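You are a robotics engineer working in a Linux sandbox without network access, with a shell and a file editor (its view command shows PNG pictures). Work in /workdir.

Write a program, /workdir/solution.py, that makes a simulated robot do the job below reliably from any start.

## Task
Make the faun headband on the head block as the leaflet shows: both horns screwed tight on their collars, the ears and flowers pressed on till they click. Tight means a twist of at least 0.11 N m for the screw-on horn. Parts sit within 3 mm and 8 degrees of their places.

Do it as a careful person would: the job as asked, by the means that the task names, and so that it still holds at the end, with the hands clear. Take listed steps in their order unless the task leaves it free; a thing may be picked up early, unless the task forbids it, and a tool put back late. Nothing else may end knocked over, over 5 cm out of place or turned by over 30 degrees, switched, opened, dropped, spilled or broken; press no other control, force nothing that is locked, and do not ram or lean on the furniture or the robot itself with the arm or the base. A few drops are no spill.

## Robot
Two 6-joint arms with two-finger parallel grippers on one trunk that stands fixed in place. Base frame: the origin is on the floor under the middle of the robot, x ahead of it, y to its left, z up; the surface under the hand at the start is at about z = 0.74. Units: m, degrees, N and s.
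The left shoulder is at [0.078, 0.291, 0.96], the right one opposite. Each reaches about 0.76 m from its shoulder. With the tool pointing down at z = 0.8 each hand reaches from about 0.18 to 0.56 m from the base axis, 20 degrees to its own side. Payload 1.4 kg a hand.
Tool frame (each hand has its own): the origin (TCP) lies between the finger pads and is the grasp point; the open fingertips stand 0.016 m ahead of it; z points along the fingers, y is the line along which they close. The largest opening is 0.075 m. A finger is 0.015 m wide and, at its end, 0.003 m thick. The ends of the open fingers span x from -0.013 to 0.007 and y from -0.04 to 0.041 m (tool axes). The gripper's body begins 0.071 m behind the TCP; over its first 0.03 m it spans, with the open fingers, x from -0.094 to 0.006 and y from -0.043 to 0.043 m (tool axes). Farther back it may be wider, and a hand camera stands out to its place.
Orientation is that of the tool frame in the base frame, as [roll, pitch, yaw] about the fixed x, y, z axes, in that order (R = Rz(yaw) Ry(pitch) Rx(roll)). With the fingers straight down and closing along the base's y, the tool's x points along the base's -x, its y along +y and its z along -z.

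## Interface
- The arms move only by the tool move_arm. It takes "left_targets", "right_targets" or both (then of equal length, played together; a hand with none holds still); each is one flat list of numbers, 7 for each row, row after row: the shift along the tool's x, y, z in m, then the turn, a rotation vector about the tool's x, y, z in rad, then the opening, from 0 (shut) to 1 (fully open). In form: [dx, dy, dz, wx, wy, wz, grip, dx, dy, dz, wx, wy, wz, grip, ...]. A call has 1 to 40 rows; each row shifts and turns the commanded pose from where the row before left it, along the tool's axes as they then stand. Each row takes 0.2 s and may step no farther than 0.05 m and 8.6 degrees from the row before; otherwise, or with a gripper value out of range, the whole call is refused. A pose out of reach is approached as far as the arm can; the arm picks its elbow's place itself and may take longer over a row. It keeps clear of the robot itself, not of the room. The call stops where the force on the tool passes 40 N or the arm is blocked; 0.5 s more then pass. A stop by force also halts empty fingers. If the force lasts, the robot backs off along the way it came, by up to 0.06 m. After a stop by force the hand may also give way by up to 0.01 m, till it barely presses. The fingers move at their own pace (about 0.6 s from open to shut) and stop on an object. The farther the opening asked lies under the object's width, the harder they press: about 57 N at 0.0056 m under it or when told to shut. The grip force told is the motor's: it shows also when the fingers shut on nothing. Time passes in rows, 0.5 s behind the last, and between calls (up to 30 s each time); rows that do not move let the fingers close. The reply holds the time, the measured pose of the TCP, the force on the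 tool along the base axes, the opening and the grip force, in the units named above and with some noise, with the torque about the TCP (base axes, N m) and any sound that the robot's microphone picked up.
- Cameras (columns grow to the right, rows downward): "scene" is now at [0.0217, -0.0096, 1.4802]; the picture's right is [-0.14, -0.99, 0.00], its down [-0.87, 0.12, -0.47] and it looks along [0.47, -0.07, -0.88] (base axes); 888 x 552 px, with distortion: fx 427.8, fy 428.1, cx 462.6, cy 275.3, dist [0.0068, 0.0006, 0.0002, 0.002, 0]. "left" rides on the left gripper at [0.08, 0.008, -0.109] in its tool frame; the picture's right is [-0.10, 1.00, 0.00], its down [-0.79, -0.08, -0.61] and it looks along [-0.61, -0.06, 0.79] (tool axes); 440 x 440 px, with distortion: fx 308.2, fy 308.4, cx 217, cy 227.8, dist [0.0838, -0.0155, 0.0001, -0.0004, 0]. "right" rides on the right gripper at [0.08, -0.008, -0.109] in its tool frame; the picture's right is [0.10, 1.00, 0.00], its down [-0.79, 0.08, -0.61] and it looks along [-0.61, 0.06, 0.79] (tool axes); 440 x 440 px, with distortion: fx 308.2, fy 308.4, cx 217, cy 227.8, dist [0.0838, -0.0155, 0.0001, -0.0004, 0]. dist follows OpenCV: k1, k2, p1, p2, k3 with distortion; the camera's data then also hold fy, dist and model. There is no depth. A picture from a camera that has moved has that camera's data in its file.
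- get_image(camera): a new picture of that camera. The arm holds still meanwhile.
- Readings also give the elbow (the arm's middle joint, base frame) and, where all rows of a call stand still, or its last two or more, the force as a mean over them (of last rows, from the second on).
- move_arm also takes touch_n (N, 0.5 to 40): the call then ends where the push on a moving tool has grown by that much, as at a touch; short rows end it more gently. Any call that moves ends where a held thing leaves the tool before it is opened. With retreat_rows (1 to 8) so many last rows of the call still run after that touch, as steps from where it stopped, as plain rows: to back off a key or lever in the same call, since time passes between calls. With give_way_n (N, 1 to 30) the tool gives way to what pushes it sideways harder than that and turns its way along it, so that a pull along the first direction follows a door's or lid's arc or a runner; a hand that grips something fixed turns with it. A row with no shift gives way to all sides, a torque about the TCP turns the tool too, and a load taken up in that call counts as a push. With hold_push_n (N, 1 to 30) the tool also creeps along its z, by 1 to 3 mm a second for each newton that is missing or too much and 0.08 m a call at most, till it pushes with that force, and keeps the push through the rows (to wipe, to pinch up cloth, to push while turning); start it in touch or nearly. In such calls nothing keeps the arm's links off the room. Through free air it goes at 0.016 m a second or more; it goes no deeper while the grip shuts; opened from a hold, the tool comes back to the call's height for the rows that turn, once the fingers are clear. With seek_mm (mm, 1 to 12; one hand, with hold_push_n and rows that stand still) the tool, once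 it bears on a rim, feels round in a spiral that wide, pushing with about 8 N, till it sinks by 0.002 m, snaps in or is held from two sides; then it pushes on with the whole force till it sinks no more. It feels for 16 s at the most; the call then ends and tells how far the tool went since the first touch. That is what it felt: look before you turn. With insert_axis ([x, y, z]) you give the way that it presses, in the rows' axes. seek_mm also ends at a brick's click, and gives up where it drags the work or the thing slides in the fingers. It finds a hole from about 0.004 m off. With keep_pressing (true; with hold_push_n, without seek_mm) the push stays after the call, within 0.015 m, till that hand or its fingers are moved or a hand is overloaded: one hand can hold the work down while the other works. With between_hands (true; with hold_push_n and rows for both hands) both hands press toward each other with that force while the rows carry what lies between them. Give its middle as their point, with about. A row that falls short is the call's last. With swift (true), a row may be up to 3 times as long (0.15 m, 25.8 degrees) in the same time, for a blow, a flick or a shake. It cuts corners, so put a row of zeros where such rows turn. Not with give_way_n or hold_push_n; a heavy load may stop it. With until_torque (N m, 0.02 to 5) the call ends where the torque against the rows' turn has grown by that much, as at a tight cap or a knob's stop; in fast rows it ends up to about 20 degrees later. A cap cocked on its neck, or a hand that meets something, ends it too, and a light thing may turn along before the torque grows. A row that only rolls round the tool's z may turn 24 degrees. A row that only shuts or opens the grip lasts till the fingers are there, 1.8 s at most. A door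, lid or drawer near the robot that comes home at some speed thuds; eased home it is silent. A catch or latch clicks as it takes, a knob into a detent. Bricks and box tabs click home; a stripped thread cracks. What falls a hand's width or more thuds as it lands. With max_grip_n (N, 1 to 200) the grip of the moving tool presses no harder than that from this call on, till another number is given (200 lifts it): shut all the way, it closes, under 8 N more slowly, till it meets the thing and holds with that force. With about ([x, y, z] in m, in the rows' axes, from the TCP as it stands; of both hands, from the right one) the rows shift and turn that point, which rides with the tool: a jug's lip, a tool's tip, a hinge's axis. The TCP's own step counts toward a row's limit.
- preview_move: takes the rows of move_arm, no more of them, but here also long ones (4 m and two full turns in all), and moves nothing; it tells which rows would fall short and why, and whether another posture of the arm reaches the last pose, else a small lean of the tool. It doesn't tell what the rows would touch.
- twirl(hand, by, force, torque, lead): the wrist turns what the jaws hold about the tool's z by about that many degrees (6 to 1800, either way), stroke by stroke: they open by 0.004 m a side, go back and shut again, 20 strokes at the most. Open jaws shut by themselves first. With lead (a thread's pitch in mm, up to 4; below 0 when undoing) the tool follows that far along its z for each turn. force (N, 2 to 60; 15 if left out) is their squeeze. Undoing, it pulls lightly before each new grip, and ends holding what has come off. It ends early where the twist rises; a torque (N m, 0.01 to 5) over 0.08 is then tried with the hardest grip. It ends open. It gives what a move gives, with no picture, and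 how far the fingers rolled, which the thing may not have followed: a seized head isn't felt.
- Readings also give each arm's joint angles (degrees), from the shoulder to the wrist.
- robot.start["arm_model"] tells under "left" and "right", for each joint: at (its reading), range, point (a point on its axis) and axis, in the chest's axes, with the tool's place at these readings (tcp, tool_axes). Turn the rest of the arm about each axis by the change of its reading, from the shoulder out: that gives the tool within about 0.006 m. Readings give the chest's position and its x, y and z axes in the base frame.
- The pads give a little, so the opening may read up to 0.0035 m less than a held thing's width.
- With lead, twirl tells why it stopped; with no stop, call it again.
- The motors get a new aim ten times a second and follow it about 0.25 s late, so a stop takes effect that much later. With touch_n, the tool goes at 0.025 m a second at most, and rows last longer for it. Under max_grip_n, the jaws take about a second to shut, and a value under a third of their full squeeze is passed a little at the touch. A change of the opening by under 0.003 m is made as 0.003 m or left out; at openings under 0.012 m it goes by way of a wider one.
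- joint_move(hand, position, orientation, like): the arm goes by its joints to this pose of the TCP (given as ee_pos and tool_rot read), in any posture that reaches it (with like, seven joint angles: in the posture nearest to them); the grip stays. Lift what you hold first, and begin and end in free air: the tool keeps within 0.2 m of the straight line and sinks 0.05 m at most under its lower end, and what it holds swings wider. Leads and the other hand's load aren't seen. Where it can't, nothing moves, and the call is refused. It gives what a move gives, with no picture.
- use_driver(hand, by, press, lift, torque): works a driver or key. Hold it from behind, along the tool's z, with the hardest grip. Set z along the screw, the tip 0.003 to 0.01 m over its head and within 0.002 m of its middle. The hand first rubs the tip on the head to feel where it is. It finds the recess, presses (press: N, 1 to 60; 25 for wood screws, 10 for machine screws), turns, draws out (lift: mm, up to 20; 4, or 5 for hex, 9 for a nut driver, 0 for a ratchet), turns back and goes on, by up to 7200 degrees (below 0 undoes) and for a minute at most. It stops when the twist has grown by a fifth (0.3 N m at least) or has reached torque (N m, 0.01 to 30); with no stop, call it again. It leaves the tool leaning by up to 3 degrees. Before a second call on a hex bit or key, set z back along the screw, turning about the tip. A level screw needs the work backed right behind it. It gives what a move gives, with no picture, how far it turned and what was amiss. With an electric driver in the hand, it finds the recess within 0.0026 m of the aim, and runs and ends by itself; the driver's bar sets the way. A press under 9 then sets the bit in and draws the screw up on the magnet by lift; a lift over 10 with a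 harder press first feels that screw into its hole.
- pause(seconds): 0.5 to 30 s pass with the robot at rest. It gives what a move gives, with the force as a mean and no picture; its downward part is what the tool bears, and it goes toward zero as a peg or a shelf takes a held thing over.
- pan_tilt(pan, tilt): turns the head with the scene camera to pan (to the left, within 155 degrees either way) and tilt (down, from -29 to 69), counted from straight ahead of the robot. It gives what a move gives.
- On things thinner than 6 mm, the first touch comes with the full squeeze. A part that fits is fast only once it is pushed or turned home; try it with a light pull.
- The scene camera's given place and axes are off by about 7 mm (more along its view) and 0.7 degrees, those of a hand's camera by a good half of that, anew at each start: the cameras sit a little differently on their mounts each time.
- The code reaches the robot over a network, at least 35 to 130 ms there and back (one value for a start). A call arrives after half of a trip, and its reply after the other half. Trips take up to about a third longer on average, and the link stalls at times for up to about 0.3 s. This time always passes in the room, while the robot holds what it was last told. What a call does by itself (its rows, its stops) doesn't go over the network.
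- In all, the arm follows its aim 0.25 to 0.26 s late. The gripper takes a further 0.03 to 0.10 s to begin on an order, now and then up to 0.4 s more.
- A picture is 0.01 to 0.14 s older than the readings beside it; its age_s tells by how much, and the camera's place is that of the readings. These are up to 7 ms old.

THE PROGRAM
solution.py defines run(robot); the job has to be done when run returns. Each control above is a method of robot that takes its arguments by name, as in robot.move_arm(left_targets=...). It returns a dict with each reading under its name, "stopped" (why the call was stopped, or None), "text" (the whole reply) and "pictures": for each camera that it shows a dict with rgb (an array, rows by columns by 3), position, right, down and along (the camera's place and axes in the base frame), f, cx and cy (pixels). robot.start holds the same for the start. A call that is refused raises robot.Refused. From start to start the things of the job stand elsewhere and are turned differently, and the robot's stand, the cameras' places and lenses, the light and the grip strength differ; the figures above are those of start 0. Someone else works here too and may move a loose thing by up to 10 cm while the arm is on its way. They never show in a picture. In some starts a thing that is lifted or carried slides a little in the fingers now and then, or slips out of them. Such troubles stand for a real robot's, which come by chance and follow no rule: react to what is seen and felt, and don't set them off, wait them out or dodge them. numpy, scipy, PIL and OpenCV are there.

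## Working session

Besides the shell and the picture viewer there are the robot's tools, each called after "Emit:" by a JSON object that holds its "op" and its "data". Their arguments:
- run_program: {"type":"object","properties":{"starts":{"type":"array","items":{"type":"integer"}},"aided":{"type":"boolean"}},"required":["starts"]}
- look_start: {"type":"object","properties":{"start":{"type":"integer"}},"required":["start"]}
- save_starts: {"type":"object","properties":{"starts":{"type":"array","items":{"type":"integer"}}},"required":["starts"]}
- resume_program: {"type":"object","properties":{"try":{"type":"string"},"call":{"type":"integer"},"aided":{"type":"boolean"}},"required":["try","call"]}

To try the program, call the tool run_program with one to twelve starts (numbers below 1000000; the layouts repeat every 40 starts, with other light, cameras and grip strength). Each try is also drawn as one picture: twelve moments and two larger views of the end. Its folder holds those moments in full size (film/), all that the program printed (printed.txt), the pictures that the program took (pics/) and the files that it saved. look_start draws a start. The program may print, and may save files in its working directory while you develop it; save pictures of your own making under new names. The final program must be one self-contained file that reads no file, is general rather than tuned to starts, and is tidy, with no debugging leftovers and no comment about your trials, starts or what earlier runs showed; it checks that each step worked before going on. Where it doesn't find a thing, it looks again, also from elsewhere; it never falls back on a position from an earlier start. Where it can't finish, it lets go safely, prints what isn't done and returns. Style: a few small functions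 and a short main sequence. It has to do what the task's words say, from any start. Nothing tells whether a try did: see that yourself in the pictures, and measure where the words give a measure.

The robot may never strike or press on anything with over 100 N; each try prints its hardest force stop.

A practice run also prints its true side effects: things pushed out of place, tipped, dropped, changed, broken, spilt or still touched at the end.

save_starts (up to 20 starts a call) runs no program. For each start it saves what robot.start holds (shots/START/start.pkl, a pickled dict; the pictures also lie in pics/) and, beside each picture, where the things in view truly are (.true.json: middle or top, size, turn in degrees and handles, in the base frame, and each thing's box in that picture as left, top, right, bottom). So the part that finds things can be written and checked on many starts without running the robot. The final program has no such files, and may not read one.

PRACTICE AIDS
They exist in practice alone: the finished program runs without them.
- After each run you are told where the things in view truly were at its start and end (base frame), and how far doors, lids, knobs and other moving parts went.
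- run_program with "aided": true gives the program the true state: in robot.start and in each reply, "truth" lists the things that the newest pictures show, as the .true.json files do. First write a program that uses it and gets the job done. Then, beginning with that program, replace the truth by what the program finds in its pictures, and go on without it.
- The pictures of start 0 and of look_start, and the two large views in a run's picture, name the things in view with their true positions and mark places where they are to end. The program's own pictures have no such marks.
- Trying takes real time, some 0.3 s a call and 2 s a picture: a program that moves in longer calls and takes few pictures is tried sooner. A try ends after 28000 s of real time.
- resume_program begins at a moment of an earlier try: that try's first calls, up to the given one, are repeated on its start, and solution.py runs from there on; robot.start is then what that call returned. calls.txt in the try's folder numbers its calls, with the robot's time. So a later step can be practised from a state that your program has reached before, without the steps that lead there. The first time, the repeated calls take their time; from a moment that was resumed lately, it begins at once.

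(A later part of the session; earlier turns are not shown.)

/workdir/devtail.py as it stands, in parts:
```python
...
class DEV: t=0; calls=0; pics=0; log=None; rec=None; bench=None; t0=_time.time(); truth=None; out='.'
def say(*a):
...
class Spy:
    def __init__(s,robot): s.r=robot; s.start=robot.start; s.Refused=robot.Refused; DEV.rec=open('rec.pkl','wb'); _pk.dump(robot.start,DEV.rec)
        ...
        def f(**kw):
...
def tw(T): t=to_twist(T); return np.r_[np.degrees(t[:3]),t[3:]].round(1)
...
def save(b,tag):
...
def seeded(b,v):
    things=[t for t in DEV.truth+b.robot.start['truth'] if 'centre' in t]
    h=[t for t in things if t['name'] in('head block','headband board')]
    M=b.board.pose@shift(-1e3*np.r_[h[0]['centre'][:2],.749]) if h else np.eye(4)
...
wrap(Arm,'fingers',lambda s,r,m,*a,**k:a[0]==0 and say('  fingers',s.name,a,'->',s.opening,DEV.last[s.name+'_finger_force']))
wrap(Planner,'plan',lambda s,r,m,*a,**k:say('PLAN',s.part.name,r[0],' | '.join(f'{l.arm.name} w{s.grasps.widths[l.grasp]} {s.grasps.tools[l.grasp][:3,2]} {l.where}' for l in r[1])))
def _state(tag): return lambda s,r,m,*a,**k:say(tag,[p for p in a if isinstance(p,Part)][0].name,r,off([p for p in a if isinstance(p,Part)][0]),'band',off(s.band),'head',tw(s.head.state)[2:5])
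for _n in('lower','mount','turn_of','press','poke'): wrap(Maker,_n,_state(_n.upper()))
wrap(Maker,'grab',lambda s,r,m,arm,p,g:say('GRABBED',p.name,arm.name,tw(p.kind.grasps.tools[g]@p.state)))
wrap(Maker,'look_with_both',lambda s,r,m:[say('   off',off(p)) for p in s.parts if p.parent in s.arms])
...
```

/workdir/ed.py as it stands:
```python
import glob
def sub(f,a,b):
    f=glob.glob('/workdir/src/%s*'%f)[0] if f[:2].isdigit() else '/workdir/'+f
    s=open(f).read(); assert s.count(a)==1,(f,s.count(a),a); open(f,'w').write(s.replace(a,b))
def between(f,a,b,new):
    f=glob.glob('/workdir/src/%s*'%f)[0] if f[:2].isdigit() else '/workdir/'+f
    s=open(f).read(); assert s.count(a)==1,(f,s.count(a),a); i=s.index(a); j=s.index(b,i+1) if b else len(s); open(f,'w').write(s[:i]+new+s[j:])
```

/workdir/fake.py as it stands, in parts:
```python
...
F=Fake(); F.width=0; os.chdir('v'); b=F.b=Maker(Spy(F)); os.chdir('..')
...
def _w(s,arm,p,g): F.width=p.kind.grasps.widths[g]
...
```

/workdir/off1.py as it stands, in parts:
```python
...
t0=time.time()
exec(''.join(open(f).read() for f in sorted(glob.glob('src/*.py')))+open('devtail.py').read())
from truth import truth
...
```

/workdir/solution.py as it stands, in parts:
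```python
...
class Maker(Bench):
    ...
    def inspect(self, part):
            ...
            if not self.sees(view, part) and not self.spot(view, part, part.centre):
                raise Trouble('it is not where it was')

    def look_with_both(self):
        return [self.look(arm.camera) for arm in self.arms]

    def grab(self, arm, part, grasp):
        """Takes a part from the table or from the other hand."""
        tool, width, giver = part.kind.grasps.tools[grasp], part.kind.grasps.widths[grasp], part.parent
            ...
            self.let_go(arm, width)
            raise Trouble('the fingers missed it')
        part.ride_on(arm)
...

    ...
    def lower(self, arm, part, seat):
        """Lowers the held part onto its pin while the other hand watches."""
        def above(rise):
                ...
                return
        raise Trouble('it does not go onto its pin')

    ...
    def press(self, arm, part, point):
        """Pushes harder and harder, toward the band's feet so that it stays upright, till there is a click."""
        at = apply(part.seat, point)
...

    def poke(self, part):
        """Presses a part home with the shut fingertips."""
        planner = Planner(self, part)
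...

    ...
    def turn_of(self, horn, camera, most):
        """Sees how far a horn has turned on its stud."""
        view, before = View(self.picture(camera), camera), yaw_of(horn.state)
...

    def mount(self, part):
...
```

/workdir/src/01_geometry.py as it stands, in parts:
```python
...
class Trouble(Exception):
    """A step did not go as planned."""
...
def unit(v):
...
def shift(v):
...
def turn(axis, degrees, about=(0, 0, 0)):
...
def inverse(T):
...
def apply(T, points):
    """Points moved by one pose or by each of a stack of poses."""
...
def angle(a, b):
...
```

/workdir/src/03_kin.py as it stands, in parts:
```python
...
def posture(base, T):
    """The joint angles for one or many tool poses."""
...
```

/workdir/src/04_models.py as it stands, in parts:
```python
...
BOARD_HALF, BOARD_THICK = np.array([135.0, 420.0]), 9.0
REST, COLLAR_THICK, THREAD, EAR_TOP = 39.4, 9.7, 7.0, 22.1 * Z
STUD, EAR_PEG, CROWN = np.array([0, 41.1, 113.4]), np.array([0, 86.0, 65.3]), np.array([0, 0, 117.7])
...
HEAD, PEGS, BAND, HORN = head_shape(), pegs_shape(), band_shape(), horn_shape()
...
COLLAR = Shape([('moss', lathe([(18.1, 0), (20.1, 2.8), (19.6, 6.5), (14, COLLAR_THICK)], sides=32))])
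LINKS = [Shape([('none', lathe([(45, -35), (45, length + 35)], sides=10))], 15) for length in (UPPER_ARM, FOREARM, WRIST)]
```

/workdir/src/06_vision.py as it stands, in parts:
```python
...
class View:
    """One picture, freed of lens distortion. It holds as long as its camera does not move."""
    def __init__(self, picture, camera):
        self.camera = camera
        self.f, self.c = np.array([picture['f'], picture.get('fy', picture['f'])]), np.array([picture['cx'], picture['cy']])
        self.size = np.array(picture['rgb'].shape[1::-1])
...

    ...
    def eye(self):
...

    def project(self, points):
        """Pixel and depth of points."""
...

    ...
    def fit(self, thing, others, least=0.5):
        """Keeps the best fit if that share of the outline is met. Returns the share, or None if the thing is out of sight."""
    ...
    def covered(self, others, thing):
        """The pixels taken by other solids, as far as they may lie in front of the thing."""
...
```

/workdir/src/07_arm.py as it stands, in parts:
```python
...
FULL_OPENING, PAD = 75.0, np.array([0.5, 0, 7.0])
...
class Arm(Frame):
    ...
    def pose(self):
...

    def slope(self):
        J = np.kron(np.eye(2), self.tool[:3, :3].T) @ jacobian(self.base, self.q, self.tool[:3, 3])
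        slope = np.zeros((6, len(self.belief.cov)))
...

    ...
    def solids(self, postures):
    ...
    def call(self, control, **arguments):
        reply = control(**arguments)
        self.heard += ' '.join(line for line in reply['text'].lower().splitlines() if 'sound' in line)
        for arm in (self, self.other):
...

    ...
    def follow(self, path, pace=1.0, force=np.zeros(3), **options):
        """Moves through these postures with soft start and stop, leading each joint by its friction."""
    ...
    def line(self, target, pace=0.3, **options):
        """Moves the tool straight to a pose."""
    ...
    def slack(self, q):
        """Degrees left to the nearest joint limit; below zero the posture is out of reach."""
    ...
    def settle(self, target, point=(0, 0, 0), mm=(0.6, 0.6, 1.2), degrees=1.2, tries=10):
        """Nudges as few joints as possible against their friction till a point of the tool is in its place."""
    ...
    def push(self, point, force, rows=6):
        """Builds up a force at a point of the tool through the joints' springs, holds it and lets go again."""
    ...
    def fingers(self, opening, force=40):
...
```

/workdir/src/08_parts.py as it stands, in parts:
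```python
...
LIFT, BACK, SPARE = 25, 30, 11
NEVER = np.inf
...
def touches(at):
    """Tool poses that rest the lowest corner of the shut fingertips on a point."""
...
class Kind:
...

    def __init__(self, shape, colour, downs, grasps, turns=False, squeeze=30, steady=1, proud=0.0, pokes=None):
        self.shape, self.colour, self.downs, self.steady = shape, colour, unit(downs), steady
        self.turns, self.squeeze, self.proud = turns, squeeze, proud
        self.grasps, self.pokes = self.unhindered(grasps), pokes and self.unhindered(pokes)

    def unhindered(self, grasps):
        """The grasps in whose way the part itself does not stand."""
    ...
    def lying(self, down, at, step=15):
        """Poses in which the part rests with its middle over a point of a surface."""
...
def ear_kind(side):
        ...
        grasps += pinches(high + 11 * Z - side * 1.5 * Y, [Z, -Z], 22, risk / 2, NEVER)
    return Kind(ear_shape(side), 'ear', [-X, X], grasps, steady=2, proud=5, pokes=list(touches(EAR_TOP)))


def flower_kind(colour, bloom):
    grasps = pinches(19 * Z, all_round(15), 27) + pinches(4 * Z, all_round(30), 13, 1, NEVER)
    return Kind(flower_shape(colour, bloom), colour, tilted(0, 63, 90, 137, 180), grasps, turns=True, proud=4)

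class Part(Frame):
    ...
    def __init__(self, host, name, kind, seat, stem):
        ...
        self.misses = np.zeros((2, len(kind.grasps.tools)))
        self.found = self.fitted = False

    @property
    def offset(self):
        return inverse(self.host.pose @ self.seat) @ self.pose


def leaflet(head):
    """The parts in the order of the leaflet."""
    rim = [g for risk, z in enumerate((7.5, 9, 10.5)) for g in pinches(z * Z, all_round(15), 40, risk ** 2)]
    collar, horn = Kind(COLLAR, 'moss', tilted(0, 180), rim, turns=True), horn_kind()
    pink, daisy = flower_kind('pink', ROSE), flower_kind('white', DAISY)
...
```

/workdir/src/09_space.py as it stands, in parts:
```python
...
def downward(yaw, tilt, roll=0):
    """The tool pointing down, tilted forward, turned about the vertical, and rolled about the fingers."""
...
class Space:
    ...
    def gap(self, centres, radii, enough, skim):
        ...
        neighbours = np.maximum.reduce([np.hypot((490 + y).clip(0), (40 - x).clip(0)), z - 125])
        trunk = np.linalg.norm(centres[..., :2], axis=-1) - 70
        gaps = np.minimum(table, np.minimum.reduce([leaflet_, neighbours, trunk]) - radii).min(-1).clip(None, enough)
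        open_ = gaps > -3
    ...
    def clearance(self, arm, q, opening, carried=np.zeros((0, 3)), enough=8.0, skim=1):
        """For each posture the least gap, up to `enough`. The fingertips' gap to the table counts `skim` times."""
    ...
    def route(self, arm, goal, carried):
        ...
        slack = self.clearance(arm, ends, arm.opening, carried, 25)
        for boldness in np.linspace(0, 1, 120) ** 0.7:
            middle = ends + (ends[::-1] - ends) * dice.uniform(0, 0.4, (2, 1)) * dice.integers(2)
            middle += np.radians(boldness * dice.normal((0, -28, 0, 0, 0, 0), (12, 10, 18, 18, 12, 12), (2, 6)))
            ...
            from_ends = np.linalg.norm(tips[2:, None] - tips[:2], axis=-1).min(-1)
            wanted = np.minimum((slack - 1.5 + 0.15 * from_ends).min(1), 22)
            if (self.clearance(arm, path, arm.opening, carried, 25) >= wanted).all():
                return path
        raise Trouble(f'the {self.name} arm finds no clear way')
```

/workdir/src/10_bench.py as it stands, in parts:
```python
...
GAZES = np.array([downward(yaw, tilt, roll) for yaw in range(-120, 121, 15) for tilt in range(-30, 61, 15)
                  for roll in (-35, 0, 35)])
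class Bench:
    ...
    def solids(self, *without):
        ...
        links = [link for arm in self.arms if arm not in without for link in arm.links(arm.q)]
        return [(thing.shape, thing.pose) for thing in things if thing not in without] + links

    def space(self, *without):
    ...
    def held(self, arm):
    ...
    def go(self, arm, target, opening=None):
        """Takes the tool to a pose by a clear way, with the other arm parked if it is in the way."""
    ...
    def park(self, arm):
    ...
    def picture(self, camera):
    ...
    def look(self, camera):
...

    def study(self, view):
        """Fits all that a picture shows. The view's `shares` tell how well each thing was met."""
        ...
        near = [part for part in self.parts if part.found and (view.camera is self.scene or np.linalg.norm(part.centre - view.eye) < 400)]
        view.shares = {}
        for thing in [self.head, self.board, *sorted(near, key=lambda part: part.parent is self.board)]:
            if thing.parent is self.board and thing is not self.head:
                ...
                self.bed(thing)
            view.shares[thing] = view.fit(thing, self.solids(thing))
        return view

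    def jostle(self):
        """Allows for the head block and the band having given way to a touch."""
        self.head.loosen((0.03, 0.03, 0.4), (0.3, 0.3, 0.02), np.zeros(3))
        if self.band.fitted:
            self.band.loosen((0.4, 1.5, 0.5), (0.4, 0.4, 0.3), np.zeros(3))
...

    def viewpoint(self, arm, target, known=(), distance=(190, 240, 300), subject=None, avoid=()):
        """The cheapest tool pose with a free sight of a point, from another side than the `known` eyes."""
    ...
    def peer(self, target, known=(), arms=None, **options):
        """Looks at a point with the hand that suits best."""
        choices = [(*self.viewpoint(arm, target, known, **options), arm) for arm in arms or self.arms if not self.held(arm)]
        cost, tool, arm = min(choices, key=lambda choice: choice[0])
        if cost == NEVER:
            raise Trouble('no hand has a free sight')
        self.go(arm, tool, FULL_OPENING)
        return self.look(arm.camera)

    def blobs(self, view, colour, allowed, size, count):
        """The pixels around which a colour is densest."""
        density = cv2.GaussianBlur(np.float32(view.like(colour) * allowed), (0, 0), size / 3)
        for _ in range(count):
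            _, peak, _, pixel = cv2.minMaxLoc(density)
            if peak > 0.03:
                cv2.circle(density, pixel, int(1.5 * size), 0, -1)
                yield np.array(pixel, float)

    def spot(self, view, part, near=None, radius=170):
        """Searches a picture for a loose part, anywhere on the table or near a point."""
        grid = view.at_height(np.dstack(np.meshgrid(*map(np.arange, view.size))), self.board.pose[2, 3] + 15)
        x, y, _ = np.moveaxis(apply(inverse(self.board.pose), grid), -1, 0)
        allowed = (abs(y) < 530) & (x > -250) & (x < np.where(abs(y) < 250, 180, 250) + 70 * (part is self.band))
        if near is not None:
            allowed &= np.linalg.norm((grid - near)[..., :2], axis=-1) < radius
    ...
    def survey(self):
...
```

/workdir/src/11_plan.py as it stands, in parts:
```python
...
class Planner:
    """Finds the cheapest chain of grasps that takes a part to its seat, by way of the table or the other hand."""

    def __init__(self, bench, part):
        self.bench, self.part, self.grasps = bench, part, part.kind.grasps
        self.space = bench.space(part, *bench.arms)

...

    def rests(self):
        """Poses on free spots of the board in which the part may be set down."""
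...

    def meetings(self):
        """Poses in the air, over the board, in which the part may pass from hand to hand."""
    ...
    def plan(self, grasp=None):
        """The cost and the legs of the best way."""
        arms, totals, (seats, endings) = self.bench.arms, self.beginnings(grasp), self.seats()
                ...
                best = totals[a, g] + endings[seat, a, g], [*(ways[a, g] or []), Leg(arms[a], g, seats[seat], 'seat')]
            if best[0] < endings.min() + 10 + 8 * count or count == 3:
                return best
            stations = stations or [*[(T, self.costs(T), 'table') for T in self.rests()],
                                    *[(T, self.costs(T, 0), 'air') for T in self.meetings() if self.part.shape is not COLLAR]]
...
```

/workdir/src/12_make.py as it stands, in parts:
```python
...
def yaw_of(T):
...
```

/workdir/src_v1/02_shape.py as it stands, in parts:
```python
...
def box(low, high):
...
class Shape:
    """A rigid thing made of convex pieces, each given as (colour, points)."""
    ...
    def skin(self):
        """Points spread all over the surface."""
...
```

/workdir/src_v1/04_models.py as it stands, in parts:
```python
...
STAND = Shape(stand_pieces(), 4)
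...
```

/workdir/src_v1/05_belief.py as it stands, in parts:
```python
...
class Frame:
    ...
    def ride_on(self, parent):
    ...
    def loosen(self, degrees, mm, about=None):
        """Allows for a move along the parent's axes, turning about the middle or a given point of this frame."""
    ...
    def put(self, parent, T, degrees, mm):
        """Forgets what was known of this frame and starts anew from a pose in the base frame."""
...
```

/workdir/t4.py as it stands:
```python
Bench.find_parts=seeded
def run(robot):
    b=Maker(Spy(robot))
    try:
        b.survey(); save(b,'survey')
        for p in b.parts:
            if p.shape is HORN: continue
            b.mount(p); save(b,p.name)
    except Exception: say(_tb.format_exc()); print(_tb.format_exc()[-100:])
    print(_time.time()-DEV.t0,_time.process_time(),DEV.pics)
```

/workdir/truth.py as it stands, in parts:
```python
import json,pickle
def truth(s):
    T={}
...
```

```bash
cd /workdir && rm -rf src_v2 && cp -r src src_v2 && python - <<'E'
from ed import *
sub('07',"if 'sound' in line)","if line.startswith('heard'))")
sub('04',"LINKS = [","STAND = Shape([('none', box((-100, -440, 700), (163, 440, 865)))], 200)\nLINKS = [")
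sub('09',"""        trunk = np.linalg.norm(centres[..., :2], axis=-1) - 70
        gaps = np.minimum(table, np.minimum.reduce([leaflet_, neighbours, trunk]) - radii)""","""        mast = np.linalg.norm(centres[..., :2], axis=-1) - 70
        stand = np.linalg.norm((centres - STAND.points.max(0))[..., ::2].clip(0), axis=-1) - 3
        gaps = np.minimum(table, np.minimum.reduce([leaflet_, neighbours, mast, stand]) - radii)""")
sub('09',"raise Trouble(f'the {self.name} arm finds","raise Trouble(f'the {arm.name} arm finds")
sub('10',"if thing not in without] + links","if thing not in without] + links + [(STAND, np.eye(4))]")
sub('10',"distance=(190, 240, 300)","distance=(190, 240, 300, 370, 450)")
sub('10',"if self.band.fitted:","if self.band.parent is self.head:")
sub('08',"""        self.found = self.fitted = False
""","""        self.found = self.fast = self.done = False
        self.grasp = None
""")
sub('08',"""        return inverse(self.host.pose @ self.seat) @ self.pose
""","""        return inverse(self.host.pose @ self.seat) @ self.pose

    @property
    def on_pin(self):
        offset = self.offset
        return np.linalg.norm(offset[:2, 3]) < 2.5 and offset[2, 3] < self.kind.proud + 2 and angle(offset[:3, 2], Z) < 8
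""")
sub('08',"proud=0.0, pokes=None):","proud=0.0, top=None):")
sub('08',"""        self.turns, self.squeeze, self.proud = turns, squeeze, proud
        self.grasps, self.pokes = self.unhindered(grasps), pokes and self.unhindered(pokes)
""","""        self.turns, self.squeeze, self.proud, self.top = turns, squeeze, proud, top
        self.grasps = self.unhindered(grasps)
""")
sub('08',"proud=5, pokes=list(touches(EAR_TOP)))","proud=4.5, top=22.1)")
sub('08',"turns=True, proud=4)","turns=True, proud=4.7, top=bloom[-1][1])")
sub('04',"REST, COLLAR_THICK, THREAD, EAR_TOP = 39.4, 9.7, 7.0, 22.1 * Z","REST, COLLAR_THICK, THREAD = 39.4, 9.7, 7.0")
between('11',"    def rests(self):","    def meetings",'''    def spots(self):
        """Two free points of the board on either side."""
        for side in (1, -1):
            spots = apply(self.bench.board.pose, [(x, y * side, 0) for x in range(-100, 41, 20) for y in range(140, 381, 20)])
            free = self.space.tree.query(spots)[0].clip(None, min(self.part.shape.radius, 70) + 15)
            inward = np.linalg.norm(spots[:, :2] - (370, 150 * side), axis=1)
            for _ in range(2):
                spot = spots[(free - inward / 15).argmax()]
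                free[np.linalg.norm(spots - spot, axis=1) < 70] = 0
                yield spot

    def rests(self):
        """Poses in which the part may be set down and stays as it is set."""
        part = self.part
        downs = [-part.pose[2, :3]] if part.shape is HORN else part.kind.downs[:part.kind.steady]
        for spot, down in itertools.product(self.spots(), downs):
            for T in part.kind.lying(down, spot, 30):
                feet = apply(inverse(self.bench.board.pose) @ T, part.shape.points)
                gap = self.space.tree.query(apply(T, part.shape.skin[::5]), distance_upper_bound=6)[0].min()
                if gap > 6 and (abs(feet[feet[:, 2] < 4, :2]) < BOARD_HALF - 3).all():
                    yield T

''')
sub('11','"""The cost and the legs of the best way."""','"""The legs of the best way."""')
sub('11',"""            if best[0] < endings.min() + 10 + 8 * count or count == 3:
                return best
""","""            if best[0] < endings.min() + 10 + 8 * count or count == 3:
                break
""")
s=open('src/11_plan.py').read()+"""        if not best[1]:
            raise Trouble('no grasp takes it to its seat')
        return best[1]
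"""
open('src/11_plan.py','w').write(s)
sub('devtail.py',"say('PLAN',s.part.name,r[0],' | '.join(f'{l.arm.name} w{s.grasps.widths[l.grasp]} {s.grasps.tools[l.grasp][:3,2]} {l.where}' for l in r[1])))","say('PLAN',s.part.name,' | '.join(f'{l.arm.name} w{s.grasps.widths[l.grasp]} {s.grasps.tools[l.grasp][:3,2]} {l.where}' for l in r),round(yaw_of(r[-1].end))))")
E
cat fake.py syn.py off1.py
```

```text
# a kinematic stand-in for the robot, to catch slips of the pen: fits are taken as perfect
from lib import *
import copy
class Fake:
    Refused=RuntimeError
    def __init__(s): s.start=records('008')[0]; s.w={'left':.075,'right':.075}
    def reply(s):
        r=dict(s.start,stopped=None,text='sound: click' if DEV.pushing else '')
        for a in s.b.arms:
            f=-a.sign; q=posture(a.base,a.aim)
            r[a.name+'_joint angles']=np.insert(np.degrees(q*(f,1,1,1,f,f))+(0,0,0,0,90,0),2,0); r[a.name+'_ee_pos']=a.aim[:3,3]/1e3; r[a.name+'_width']=(a.grip*75 or s.width)/1e3
            r[a.name+'_wrist_torque']=[0,0,.3]
        return r
    def move_arm(s,**k): return s.reply()
    joint_move=pan_tilt=move_arm
    def get_image(s,camera): return s.start
F=Fake(); F.width=0; os.chdir('v'); b=F.b=Maker(Spy(F)); os.chdir('..')
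View.fit=lambda s,t,o,least=0:0.9
def snap(*a): pass
def _w(s,arm,p,g): F.width=p.kind.grasps.widths[g]
wrap(Maker,'grab',None,_w); wrap(Maker,'screw',None,lambda *a:setattr(F,'width',32))
from truth import truth
s=int(sys.argv[1]); rng=np.random.default_rng(s)
T=[t for t in truth(s) if 'centre' in t]; h=[t for t in T if t['name'] in('head block','headband board')]
b.board.state=shift((*1e3*np.array(h[0]['centre'][:2]),749)); T.sort(key=lambda t:-t['centre'][1])
for p in b.parts:
    c=[t for t in T if t['name']==tname(p)]; p.found=bool(c)
    if c:
        T.remove(c[0]); down=unit((0,rng.choice([-1,1]),0.2)) if p.shape is HORN else p.kind.downs[0]
        L=p.kind.lying(down,b.ground(1e3*np.array(c[0]['centre']))); p.put(b.board,L[rng.integers(len(L))],0,0)
        pts=apply(p.state,p.shape.skin); p.state=shift(-Z*(pts[:,2]+9*(abs(pts[:,:2])>BOARD_HALF).any(1)).min())@p.state
for a in b.arms: a.follow([np.r_[a.q[0],np.radians([0,90,75]),a.q[4:]]]); b.park(a)
Maker.turn_of=lambda s,h,*a:(h.put(s.band,s.band.pose@h.seat,0,0),0)[1]
for p in b.parts:
    if p.found:
        try: b.mount(p)
        except Trouble as e: print(s,p.name,e,_tb.format_exc()[-400:] if len(sys.argv)>2 else '')
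    p.put(p.host,p.host.pose@p.seat,0,0); p.found=p.fitted=True
print(s,'done',DEV.calls,DEV.pics,time.process_time())
# planning on made-up layouts: true places, random turns
from lib import *
from truth import truth
R=Replay('008'); rng=np.random.default_rng(int(sys.argv[1])); only=sys.argv[4:] 
b=Maker(R)
for a in b.arms: a.read=np.radians([55*a.sign,0,90,75,0,0]); a.correct(a.state,np.zeros(42))
for s in range(int(sys.argv[2]),int(sys.argv[3])):
    T=[t for t in truth(s) if 'centre' in t]; h=[t for t in T if t['name'] in('head block','headband board')]
    if not h: continue
    b.board.state=shift((*1e3*np.array(h[0]['centre'][:2]),749)); T.sort(key=lambda t:-t['centre'][1])
    for p in b.parts:
        c=[t for t in T if t['name']==tname(p)]; p.found=bool(c)
        if c:
            T.remove(c[0]); down=unit((0,rng.choice([-1,1]),0.2)) if p.shape is HORN else p.kind.downs[0]
            L=p.kind.lying(down,b.ground(1e3*np.array(c[0]['centre']))); p.put(b.board,L[rng.integers(len(L))],0,0)
            pts=apply(p.state,p.shape.skin); p.state=shift(-Z*(pts[:,2]+9*(abs(pts[:,:2])>BOARD_HALF).any(1)).min())@p.state
    out=[]
    for p in b.parts:
        if p.found and (not only or any(o in p.name for o in only)):
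            t0=time.time(); c,legs=Planner(b,p).plan()
            out.append(f"{p.name.replace('left ','L').replace('right ','R')[:5]}:{c:.0f}"+''.join(l.arm.name[0].upper()+l.where[0] for l in legs)+(f'({time.time()-t0:.0f}s)' if time.time()-t0>8 else ''))
        p.put(p.host,p.host.pose@p.seat,0,0); p.found=True
    print(s,b.board.pose[:2,3],*out,flush=True)
import glob,pickle,sys,time
t0=time.time()
exec(''.join(open(f).read() for f in sorted(glob.glob('src/*.py')))+open('devtail.py').read())
from truth import truth
DEV.out='v'
class Fake:
    def __init__(s,n): s.start=pickle.load(open(f'shots/{n}/start.pkl','rb'))
    def pan_tilt(s,**k): pass
    def get_image(s,camera): return s.start
print('load',time.time()-t0,len(HAND_BALLS))
for n in map(int,sys.argv[1:]):
    t0=time.time(); b=Bench(Fake(n)); print('init',time.time()-t0,[len(p.kind.grasps.tools) for p in b.parts]); DEV.pics=n
    v=b.find_board(); print(time.time()-t0,tw(b.board.pose),b.scene.tint); b.find_parts(v); print(time.time()-t0)
```

```bash
cd /workdir && cat > src/12_make.py <<'E'


# ---------------------------------------------------------------- handling the parts

TURNING_GRIP, TURNING_GAP = 10, 48


def yaw_of(T):
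    return np.degrees(np.arctan2(T[1, 0], T[0, 0]))


class Maker(Bench):
    def grab(self, part):
        """Takes a part from the table or from the other hand."""
        arm, grasp, *_ = Planner(self, part).plan()[0]
        tool, width, giver = part.kind.grasps.tools[grasp], part.kind.grasps.widths[grasp], part.parent
        self.go(arm, part.pose @ tool @ shift(-BACK * Z), width + SPARE)
        if not self.look(arm.camera).shows(part) and giver is not arm.other:
            raise Trouble('it is not where it was')
        arm.line(part.pose @ tool @ shift(-3 * Z))
        self.look(arm.camera)
        arm.settle(part.pose @ tool, PAD, (1, 1, 0.7), 2, 5)
        arm.fingers(0, part.kind.squeeze)
        if not max(width - 6, 1) < arm.opening < width + 4:
            self.let_go(arm, width)
            raise Trouble('the fingers missed it')
        part.ride_on(arm)
        part.grasp = grasp
        if giver is arm.other:
            self.let_go(giver)
            self.park(giver)
        else:
            arm.line(shift(LIFT * Z) @ arm.pose)
        part.state = shift(-Y * apply(part.state @ tool, PAD)) @ part.state
        part.loosen(3, 1)
        self.check_hold(arm, part)

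    def let_go(self, arm, width=None):
        arm.fingers((width or arm.opening + 1.5) + SPARE)
        arm.line(arm.pose @ shift(-BACK * Z))

    def check_hold(self, arm, part):
        if arm.opening < 1:
            raise Trouble('it slipped out of the fingers')
        part.slide()
        self.look(arm.camera)

    def carry(self, arm, part):
        """Takes a held part to its seat, or to where it is gripped anew."""
        try:
            *_, end, where = Planner(self, part).plan(part.grasp)[0]
        except Trouble:
            end, where = Planner(self, part).refuge(), 'table'
        if where == 'seat':
            self.set_on(arm, part, end)
        elif where == 'table':
            self.set_down(arm, part, end)
        else:
            self.go(arm, end @ inverse(part.state))
            self.check_hold(arm, part)
            self.peer(part.centre, [arm.camera.pose[:3, 3]], subject=part)
            self.grab(part)

    def set_down(self, arm, part, place):
        self.go(arm, shift(LIFT * Z) @ place @ inverse(part.state))
        self.check_hold(arm, part)
        arm.line(shift(-Z) @ place @ inverse(part.state), 0.15)
        part.ride_on(self.board)
        part.loosen(6, 2)
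        self.let_go(arm)

    def set_on(self, arm, part, seat):
        arm.heard = ''
        self.lower(arm, part, seat)
        if part.shape is HORN:
            self.first_turn(arm, part)
        elif part.kind.top and part.kind.turns:
            self.press(arm, part, 10 * Z)
        part.fast = arm.clicked
        part.ride_on(part.host)
        self.let_go(arm)
        self.confirm(part)

    def lower(self, arm, part, seat):
        """Lowers the held part onto its pin while the other hand watches."""
        def above(rise):
            return part.host.pose @ shift(rise * Z) @ seat @ inverse(part.state)
        self.go(arm, above(part.stem + 15))
        self.check_hold(arm, part)
        tip = apply(part.host.pose @ seat, CROWN + 25 * Z if part is self.band else part.stem * Z)
        later = arm.solids(posture(arm.base, np.array([above(0), above(0) @ shift(-BACK * Z)])))
        self.peer(tip, [arm.camera.pose[:3, 3]], subject=part, avoid=later)
        for _ in range(4):
            arm.line(above(part.stem + 4), 0.15)
            for _ in range(3):
                self.look_with_both()
                before = arm.q
                if arm.settle(above(part.stem + 2), part.state[:3, 3]) and before is arm.q:
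                    break
            arm.line(above(part.kind.proud - 1), 0.08)
            self.jostle()
            part.loosen(2, 1)
            self.look_with_both()
            if part.on_pin:
                return
        raise Trouble('it does not go onto its pin')

    def press(self, arm, part, point):
        """Pushes harder and harder, toward the band's feet so that it stays upright, till there is a click."""
        at = apply(self.band.offset @ part.seat, point)
        way = self.head.pose[:3, :3] @ unit(at.clip((-8, -70, 0), (8, 70, 0)) - at)
        for force in (14, 22, 30, 34):
            if not arm.clicked:
                arm.push(apply(inverse(arm.pose) @ part.pose, point), force * way)

    def poke(self, part):
        """Presses a part home with the shut fingertips."""
        arm, tool = Planner(self, part, part.kind.unhindered(touches(part.kind.top * Z))).touch()
        arm.heard = ''
        self.go(arm, part.pose @ shift(10 * Z) @ tool @ shift(-15 * Z), 0)
        self.look(arm.camera)
        arm.line(part.pose @ shift(3 * Z) @ tool)
        self.look(arm.camera)
        arm.settle(part.pose @ shift(2 * Z) @ tool, PAD, 1, 3, 5)
        arm.line(part.pose @ shift(-1.5 * Z) @ tool, 0.08)
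        self.press(arm, part, part.kind.top * Z)
        part.fast = arm.clicked
        arm.line(part.pose @ shift(10 * Z) @ tool @ shift(-15 * Z))

    def upright(self, horn):
        """A horn's seat as it is when the band stands straight."""
        return self.head.pose @ self.band.seat @ horn.seat

    def first_turn(self, arm, horn):
        """Starts the thread, so that the horn stays on when the fingers open."""
        self.park(arm.other)
        swings = np.array([turn(horn.pose[:3, 2], -degrees, horn.pose[:3, 3]) @ arm.pose for degrees in range(5, 91, 5)])
        free = np.minimum.accumulate(self.within_reach(arm, swings, self.space(arm, horn), 3))
        if free[0]:
            arm.follow(posture(arm.base, swings[free]), 0.6, -2 * Z)

    def within_reach(self, arm, tools, space, slack):
        q = posture(arm.base, tools)
        free = (arm.slack(q) > slack) & (space.clearance(arm, q, TURNING_GAP) > 3)
        return free & (arm.slack(posture(arm.base, tools @ shift(-BACK * Z))) > 0)

    def arc(self, horn):
        """The arm and the tool poses, in the seat's frame, of the longest swing round a horn."""
        space, arcs = self.space(horn, *self.arms), []
        for arm, tilt in itertools.product(self.arms, (78, 84, 90)):
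            tools = np.array([shift(19 * Z) @ downward(yaw, tilt) @ shift(-PAD) for yaw in range(130, -131, -5)])
            free = self.within_reach(arm, self.upright(horn) @ tools, space, 7)
            arcs += [(arm, tools[run[free[run]]]) for run in np.split(np.arange(len(tools)), np.flatnonzero(~free))]
        arm, tools = max(arcs, key=lambda arc: len(arc[1]))
        if len(tools) < 6:
            raise Trouble('there is no room to turn it')
        return arm, tools

    def straddle(self, arm, horn, tool):
        self.go(arm, self.band.pose @ horn.seat @ tool @ shift(-BACK * Z), TURNING_GAP)
        self.look(arm.camera)
        arm.line(self.band.pose @ horn.seat @ tool)
        self.look(arm.camera)

    def screw(self, horn):
        """Turns a horn stroke by stroke, till it is down on its collar and no longer follows the fingers."""
        arm, tools = self.arc(horn)
        stroke = 5 * (len(tools) - 1)
        self.park(arm.other)
        self.straddle(arm, horn, tools[0])
        for _ in range(int((THREAD + 3) * 360 / stroke)):
            arm.settle(self.band.pose @ horn.seat @ tools[0], PAD, 1.2, 2, 3)
            arm.fingers(0, TURNING_GRIP)
            path = posture(arm.base, self.upright(horn) @ tools)
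            with suppress(Trouble):
                arm.follow(path[1:], 0.8, -3 * Z, until_torque=0.2)
            twist = arm.twist
            arm.fingers(TURNING_GAP)
            arm.follow(path[np.linalg.norm(path - arm.q, axis=1).argmin()::-1])
            if self.turn_of(horn, arm.camera, stroke) < 15 and twist > 0.15 and horn.offset[2, 3] < 2:
                horn.fast = True
                break
        arm.line(arm.pose @ shift(-BACK * Z))

    def turn_of(self, horn, camera, most):
        """Sees how far a horn has turned on its stud."""
        view, before = View(self.picture(camera), camera), yaw_of(horn.state)
        poses = [self.band.pose @ horn.seat @ shift(horn.offset[2, 3] * Z) @ turn(Z, before - d) for d in range(0, most + 10, 5)]
        horn.put(self.band, view.search(HORN, poses, 8, view.covered(self.solids(horn), horn))[1], (1, 1, 6), 0.5)
        self.jostle()
        if not self.study(view).shows(horn):
            raise Trouble('it is not on its stud')
        return (before - yaw_of(horn.state) + 90) % 360 - 90

    def confirm(self, part):
        """Looks whether a part sits as it should, now that the hand is off it."""
        part.loosen(2, 1.5)
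        self.jostle()
        views = self.look_with_both()
        if not any(view.shows(part) for view in views):
            part.found = self.peer(part.centre, [view.eye for view in views], subject=part).shows(part)
        part.done = part.found and part.on_pin and (part.fast or not part.kind.proud)

    def advance(self, part):
        """Does the next thing that a part needs."""
        if not part.found:
            self.search(part)
        elif part.parent in self.arms:
            self.carry(part.parent, part)
        elif part.on_pin:
            if part.kind.proud and not part.fast:
                (self.screw if part.shape is HORN else self.poke)(part)
            self.confirm(part)
        else:
            self.inspect(part)
            self.grab(part)

    def recover(self):
        """Draws the hands out of tight places and notes what they have lost."""
        for arm in self.arms:
            part = self.held(arm)
            if part and arm.opening < 1:
                part.ride_on(self.board)
                part.found, part = False, None
            with suppress(Trouble):
                if part:
                    arm.line(shift(LIFT * Z) @ arm.pose)
                elif self.space(arm).clearance(arm, arm.q[None], arm.opening)[0] < 8:
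                    self.let_go(arm)
        self.jostle()

    def fit_on(self, part):
        setbacks = 0
        for _ in range(40):
            if part.done:
                return
            try:
                self.advance(part)
            except Trouble as trouble:
                print(f'{part.name}: {trouble}')
                self.recover()
                setbacks += 1
                if setbacks > 8:
                    break
        raise Trouble(f'the {part.name} could not be fitted')
E
python - <<'E'
from ed import *
sub('11',"""    def __init__(self, bench, part):
        self.bench, self.part, self.grasps = bench, part, part.kind.grasps
""","""    def __init__(self, bench, part, grasps=None):
        self.bench, self.part, self.grasps = bench, part, grasps or part.kind.grasps
""")
sub('11',"    def meetings(self):",'''    def refuge(self):
        """The lowest pose in which a badly held part can be left on the board."""
        part, arm = self.part, self.part.parent
        turned = GAZES @ part.state
        centres, lowest = apply(turned, part.shape.centre), apply(turned, part.shape.points)[..., 2].min(1)
        turned[:, :3, 3] -= np.c_[centres[:, :2], lowest]
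        places = np.concatenate([shift(spot) @ turned for spot in self.spots()])
        q = posture(arm.base, places @ inverse(part.state))
        free = (arm.slack(q) > 15) & (self.space.clearance(arm, q, arm.opening + SPARE) > 1)
        if not free.any():
            raise Trouble('it cannot be set down')
        return places[free][apply(places[free], part.shape.centre)[:, 2].argmin()]

    def touch(self):
        """The arm and the tool pose that suit the part best where it is."""
        costs = self.costs(self.part.pose, 10)
        if costs.min() == NEVER:
            raise Trouble('no hand reaches it')
        a, g = np.unravel_index(costs.argmin(), costs.shape)
        return self.bench.arms[a], self.grasps.tools[g]

    def meetings(self):''')
sub('07',"    def slope(self):\n        J = np.kron","""    @property
    def clicked(self):
        return 'snap' in self.heard or 'click' in self.heard

    def slope(self):
        J = np.kron""")
sub('08',"\n\ndef leaflet(head):",'''
    def slide(self, times=1):
        """Allows for the part having slid between the fingers."""
        self.loosen(times * np.array([2, 6, 2]), times * np.array([2, 0.5, 2]), apply(inverse(self.state), PAD))


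def leaflet(head):''')
sub('06',"        self.camera = camera\n","        self.camera, self.shares = camera, {}\n")
sub('06',"    def project(self, points):","""    def shows(self, thing):
        return (self.shares.get(thing) or 0) >= 0.5

    def project(self, points):""")
sub('10',"        view.shares = {}\n","")
sub('10',"""            view.shares[thing] = view.fit(thing, self.solids(thing))
""","""            share = view.fit(thing, self.solids(thing), 0.75 if thing.parent in self.arms else 0.5)
            if thing.parent in self.arms and share is not None and share < 0.75:
                thing.slide(1.5)
                share = view.fit(thing, self.solids(thing))
            view.shares[thing] = share
""")
sub('10',"    def study(self, view):","""    def look_with_both(self):
        return [self.look(arm.camera) for arm in self.arms]

    def study(self, view):""")
sub('10',"""        if cost == NEVER:
            raise Trouble('no hand has a free sight')
        self.go(arm, tool, FULL_OPENING)
        return self.look(arm.camera)
""","""        if cost == NEVER:
            return self.look(self.scene)
        self.go(arm, tool, FULL_OPENING)
        return self.look(arm.camera)

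    def inspect(self, part):
        \"\"\"Makes sure where a loose part lies, from two sides.\"\"\"
        eyes = []
        for _ in range(2):
            view = self.peer(part.centre, eyes, subject=part)
            eyes.append(view.eye)
            if not view.shows(part) and not self.spot(view, part, part.centre):
                raise Trouble('it is not where it was')

    def search(self, part):
        for arm in self.arms:
            self.park(arm)
        if not self.spot(self.look(self.scene), part):
            raise Trouble('it is nowhere to be seen')
""")
sub('10','"""Looks at a point with the hand that suits best."""','"""Looks at a point with the hand that suits best, or with the head if no hand has a free sight."""')
sub('devtail.py',"for _n in('lower','mount','turn_of','press','poke')","for _n in('lower','confirm','turn_of','press','poke')")
open('devtail.py','a').write('''_print=print
def print(*a,**k):
    if 'file' in k: return _print(*a,**k)
    say('PRINT',*a,[f.name for f in _tb.extract_tb(__import__('sys').exc_info()[2]) if f.name!='new'][2:]); _print(*a)
''')
open('t4.py','w').write('''Bench.find_parts=seeded
def run(robot):
    b=Maker(Spy(robot))
    try:
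        b.survey(); save(b,'survey')
        for p in b.parts:
            b.fit_on(p); save(b,p.name)
    except Exception: say(_tb.format_exc()); _print(_tb.format_exc()[-100:])
    _print(_time.time()-DEV.t0,_time.process_time(),DEV.pics)
''')
sub('devtail.py',"    things=[t for t in DEV.truth+b.robot.start['truth'] if 'centre' in t]\n","    things=sorted([t for t in DEV.truth+b.robot.start['truth'] if 'centre' in t],key=lambda t:-t['centre'][1])\n")
sub('fake.py',"'sound: click'","'heard: snap'")
sub('fake.py',"def _w(s,arm,p,g): F.width=p.kind.grasps.widths[g]\nwrap(Maker,'grab',None,_w);","def _w(s,r,m,*a): F.width=s.grasps.widths[r[0].grasp]\nwrap(Planner,'plan',_w);")
sub('fake.py',"b.mount(p)","b.fit_on(p)")
sub('devtail.py',"lambda s,r,m,arm,p,g:say('GRABBED',p.name,arm.name,tw(p.kind.grasps.tools[g]@p.state))","lambda s,r,m,p:say('GRABBED',p.name,p.parent.name,tw(p.kind.grasps.tools[p.grasp]@p.state))")
E
timeout 560 python fake.py 1 v
```

```text
right horn: the right arm finds no clear way
right horn: the right arm finds no clear way
right horn: the right arm finds no clear way
right horn: the right arm finds no clear way
right horn: the right arm finds no clear way
right horn: the right arm finds no clear way
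right horn: the right arm finds no clear way
right horn: the right arm finds no clear way
right horn: the right arm finds no clear wayTraceback (most recent call last):
  File "/workdir/fake.py", line 36, in <module>
    try: b.fit_on(p)
         ~~~~~~~~^^^
  File "<string>", line 1637, in fit_on
lib.Trouble: the right horn could not be fitted

During handling of the above exception, another exception occurred:

Traceback (most recent call last):
  File "/workdir/fake.py", line 37, in <module>
    except Trouble as e: print(s,p.name,e,_tb.format_exc()[-400:] if len(sys.argv)>2 else '')
                                          ^^^
NameError: name '_tb' is not defined
```

```bash
cd /workdir && sed -i 's/^import copy/import traceback as _tb/' fake.py; grep -vE " pic|settle" v/log.txt | cut -c1-220 | tr -s ' ' | tail -18 | head -12
```

```text
[ 0.0 c197] fingers right (0, 30) -> 32.0 0.1
[ 0.0 c199] GRABBED right horn right [ 0.1 -0.1 -0.2 0. 0. -0. ]
[ 0.0 c199] PLAN right horn right w32 [-0. 0.97 -0.26] seat 0
[ 0.0 c206] off [-0. 0. -0. 0. -0. 13.4]
[ 0.0 c209] off [ 0.1 0.1 0.1 0. -0. 11.4]
[ 0.0 c212] off [ 0. 0. -0. 0. -0. 6.]
[ 0.0 c212] LOWER right horn None [ 0. 0. -0. 0. -0. 6.] band [0. 0. 0. 0. 0. 0.] head [0. 0. 0.]
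[ 0.0 c214] twist 0.3 [0.0, -1.7, 0.2]
[ 0.0 c218] CONFIRM right horn None [ 0. 0. -90. 0. -0. 6.] band [0. 0. 0. 0. 0. 0.] head [0. 0. 0.]
[ 0.0 c219] PRINT right horn: the right arm finds no clear way ['screw', 'straddle', 'go', 'route']
[ 0.0 c219] PRINT right horn: the right arm finds no clear way ['screw', 'straddle', 'go', 'route']
[ 0.0 c219] PRINT right horn: the right arm finds no clear way ['screw', 'straddle', 'go', 'route']
```

```bash
cd /workdir && python - <<'E'
from ed import *
between('12',"    def within_reach(self","    def arc(self",'''    def within_reach(self, arm, tools, space, slack):
        """At which tool poses there is room for the hand to open and to draw back."""
        there, back = posture(arm.base, np.array([tools, tools @ shift(-BACK * Z)]))
        gaps = np.minimum(space.clearance(arm, there, TURNING_GAP), space.clearance(arm, back, TURNING_GAP))
        return (arm.slack(there) > slack) & (arm.slack(back) > 0) & (gaps > 3)

''')
sub('09',"        for boldness in np.linspace(0, 1, 120) ** 0.7:\n","        for care, boldness in itertools.product((1, 0.3, 0), np.linspace(0, 1, 100) ** 0.7):\n")
sub('09',"wanted = np.minimum((slack - 1.5 + 0.15 * from_ends).min(1), 22)","wanted = np.minimum((slack - 1.5 + 0.15 * care * from_ends).min(1), 6 + 16 * care)")
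E
timeout 560 python fake.py 1 v;  grep -E "PLAN" v/log.txt | cut -c1-220 | tr -s ' ' | sed -n 1,30p
```

```text
[ 0.0 c9] PLAN headband left w6 [ 0. -0.71 -0.71] seat 0
[ 0.0 c18] PLAN headband left w6 [-0. -0.72 -0.7 ] seat 0
[ 0.0 c42] PLAN left collar right w40 [ 0.18 -0.18 -0.97] seat 105
[ 0.0 c51] PLAN left collar right w40 [ 0.18 -0.18 -0.97] seat 105
[ 0.0 c74] PLAN right collar right w40 [ 0. 0. -1.] seat -105
[ 0.0 c83] PLAN right collar right w40 [-0. 0. -1.] seat -105
[ 0.0 c105] PLAN left horn right w32 [-0.18 0.68 0.71] table | right w23 [-0.1 0.97 -0.24] air | left w32 [ 0.68 -0.68 -0.26] seat 0
[ 0.0 c115] PLAN left horn right w32 [-0.19 0.67 0.71] table | right w23 [-0.1 0.97 -0.24] air | left w32 [ 0.68 -0.68 -0.26] seat 0
[ 0.0 c126] PLAN left horn right w23 [-0.1 0.97 -0.24] air | left w32 [ 0.68 -0.68 -0.26] seat 0
[ 0.0 c135] PLAN left horn right w23 [-0.11 0.97 -0.24] air | left w32 [ 0.68 -0.68 -0.26] seat 0
[ 0.0 c140] PLAN left horn left w32 [ 0.61 -0.61 -0.5 ] seat 0
[ 0.0 c151] PLAN left horn left w32 [ 0.61 -0.6 -0.51] seat 0
[ 0.0 c189] PLAN right horn right w32 [ 0. 0.97 -0.26] seat 0
[ 0.0 c199] PLAN right horn right w32 [-0. 0.97 -0.26] seat 0
[ 0.0 c234] PLAN left ear left w37 [-0.87 -0.44 -0.23] air | right w17 [ 0. 0.97 -0.26] air | left w37 [ 0.5 -0.77 -0.4 ] seat 0
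[ 0.0 c244] PLAN left ear left w37 [-0.86 -0.45 -0.23] air | right w17 [ 0. 0.97 -0.26] air | left w37 [ 0.5 -0.77 -0.4 ] seat 0
[ 0.0 c249] PLAN left ear right w17 [ 0. 0.87 -0.5 ] air | left w37 [ 0.26 -0.86 -0.45] seat 0
[ 0.0 c260] PLAN left ear right w17 [ 0. 0.87 -0.5 ] air | left w37 [ 0.26 -0.86 -0.45] seat 0
[ 0.0 c265] PLAN left ear left w37 [ 0.26 -0.86 -0.45] seat 0
[ 0.0 c276] PLAN left ear left w37 [ 0.25 -0.85 -0.45] seat 0
[ 0.0 c311] PLAN right ear right w22 [-0.71 0.71 0. ] table | left w22 [-1. 0. 0.] air | right w37 [ 0.26 0.86 -0.45] seat 0
[ 0.0 c320] PLAN right ear right w22 [-0.7 0.71 -0. ] table | left w22 [-1. 0. 0.] air | right w37 [ 0.26 0.86 -0.45] seat 0
[ 0.0 c333] PLAN right ear left w22 [-1. 0. 0.] air | right w37 [ 0.26 0.86 -0.45] seat 0
[ 0.0 c342] PLAN right ear left w22 [-1. 0.01 -0. ] air | right w37 [ 0.26 0.86 -0.45] seat 0
[ 0.0 c347] PLAN right ear right w37 [ 0.26 0.86 -0.45] seat 0
[ 0.0 c358] PLAN right ear right w37 [ 0.27 0.85 -0.45] seat 0
[ 0.0 c392] PLAN left pink rose left w27 [ 0.35 0.61 -0.71] seat -135
[ 0.0 c401] PLAN left pink rose left w27 [ 0.35 0.61 -0.71] seat -135
[ 0.0 c426] PLAN left pink rose left w27 [ 0.43 0.75 -0.5 ] seat -135
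[ 0.0 c435] PLAN left pink rose left w27 [ 0.44 0.75 -0.49] seat -135
```

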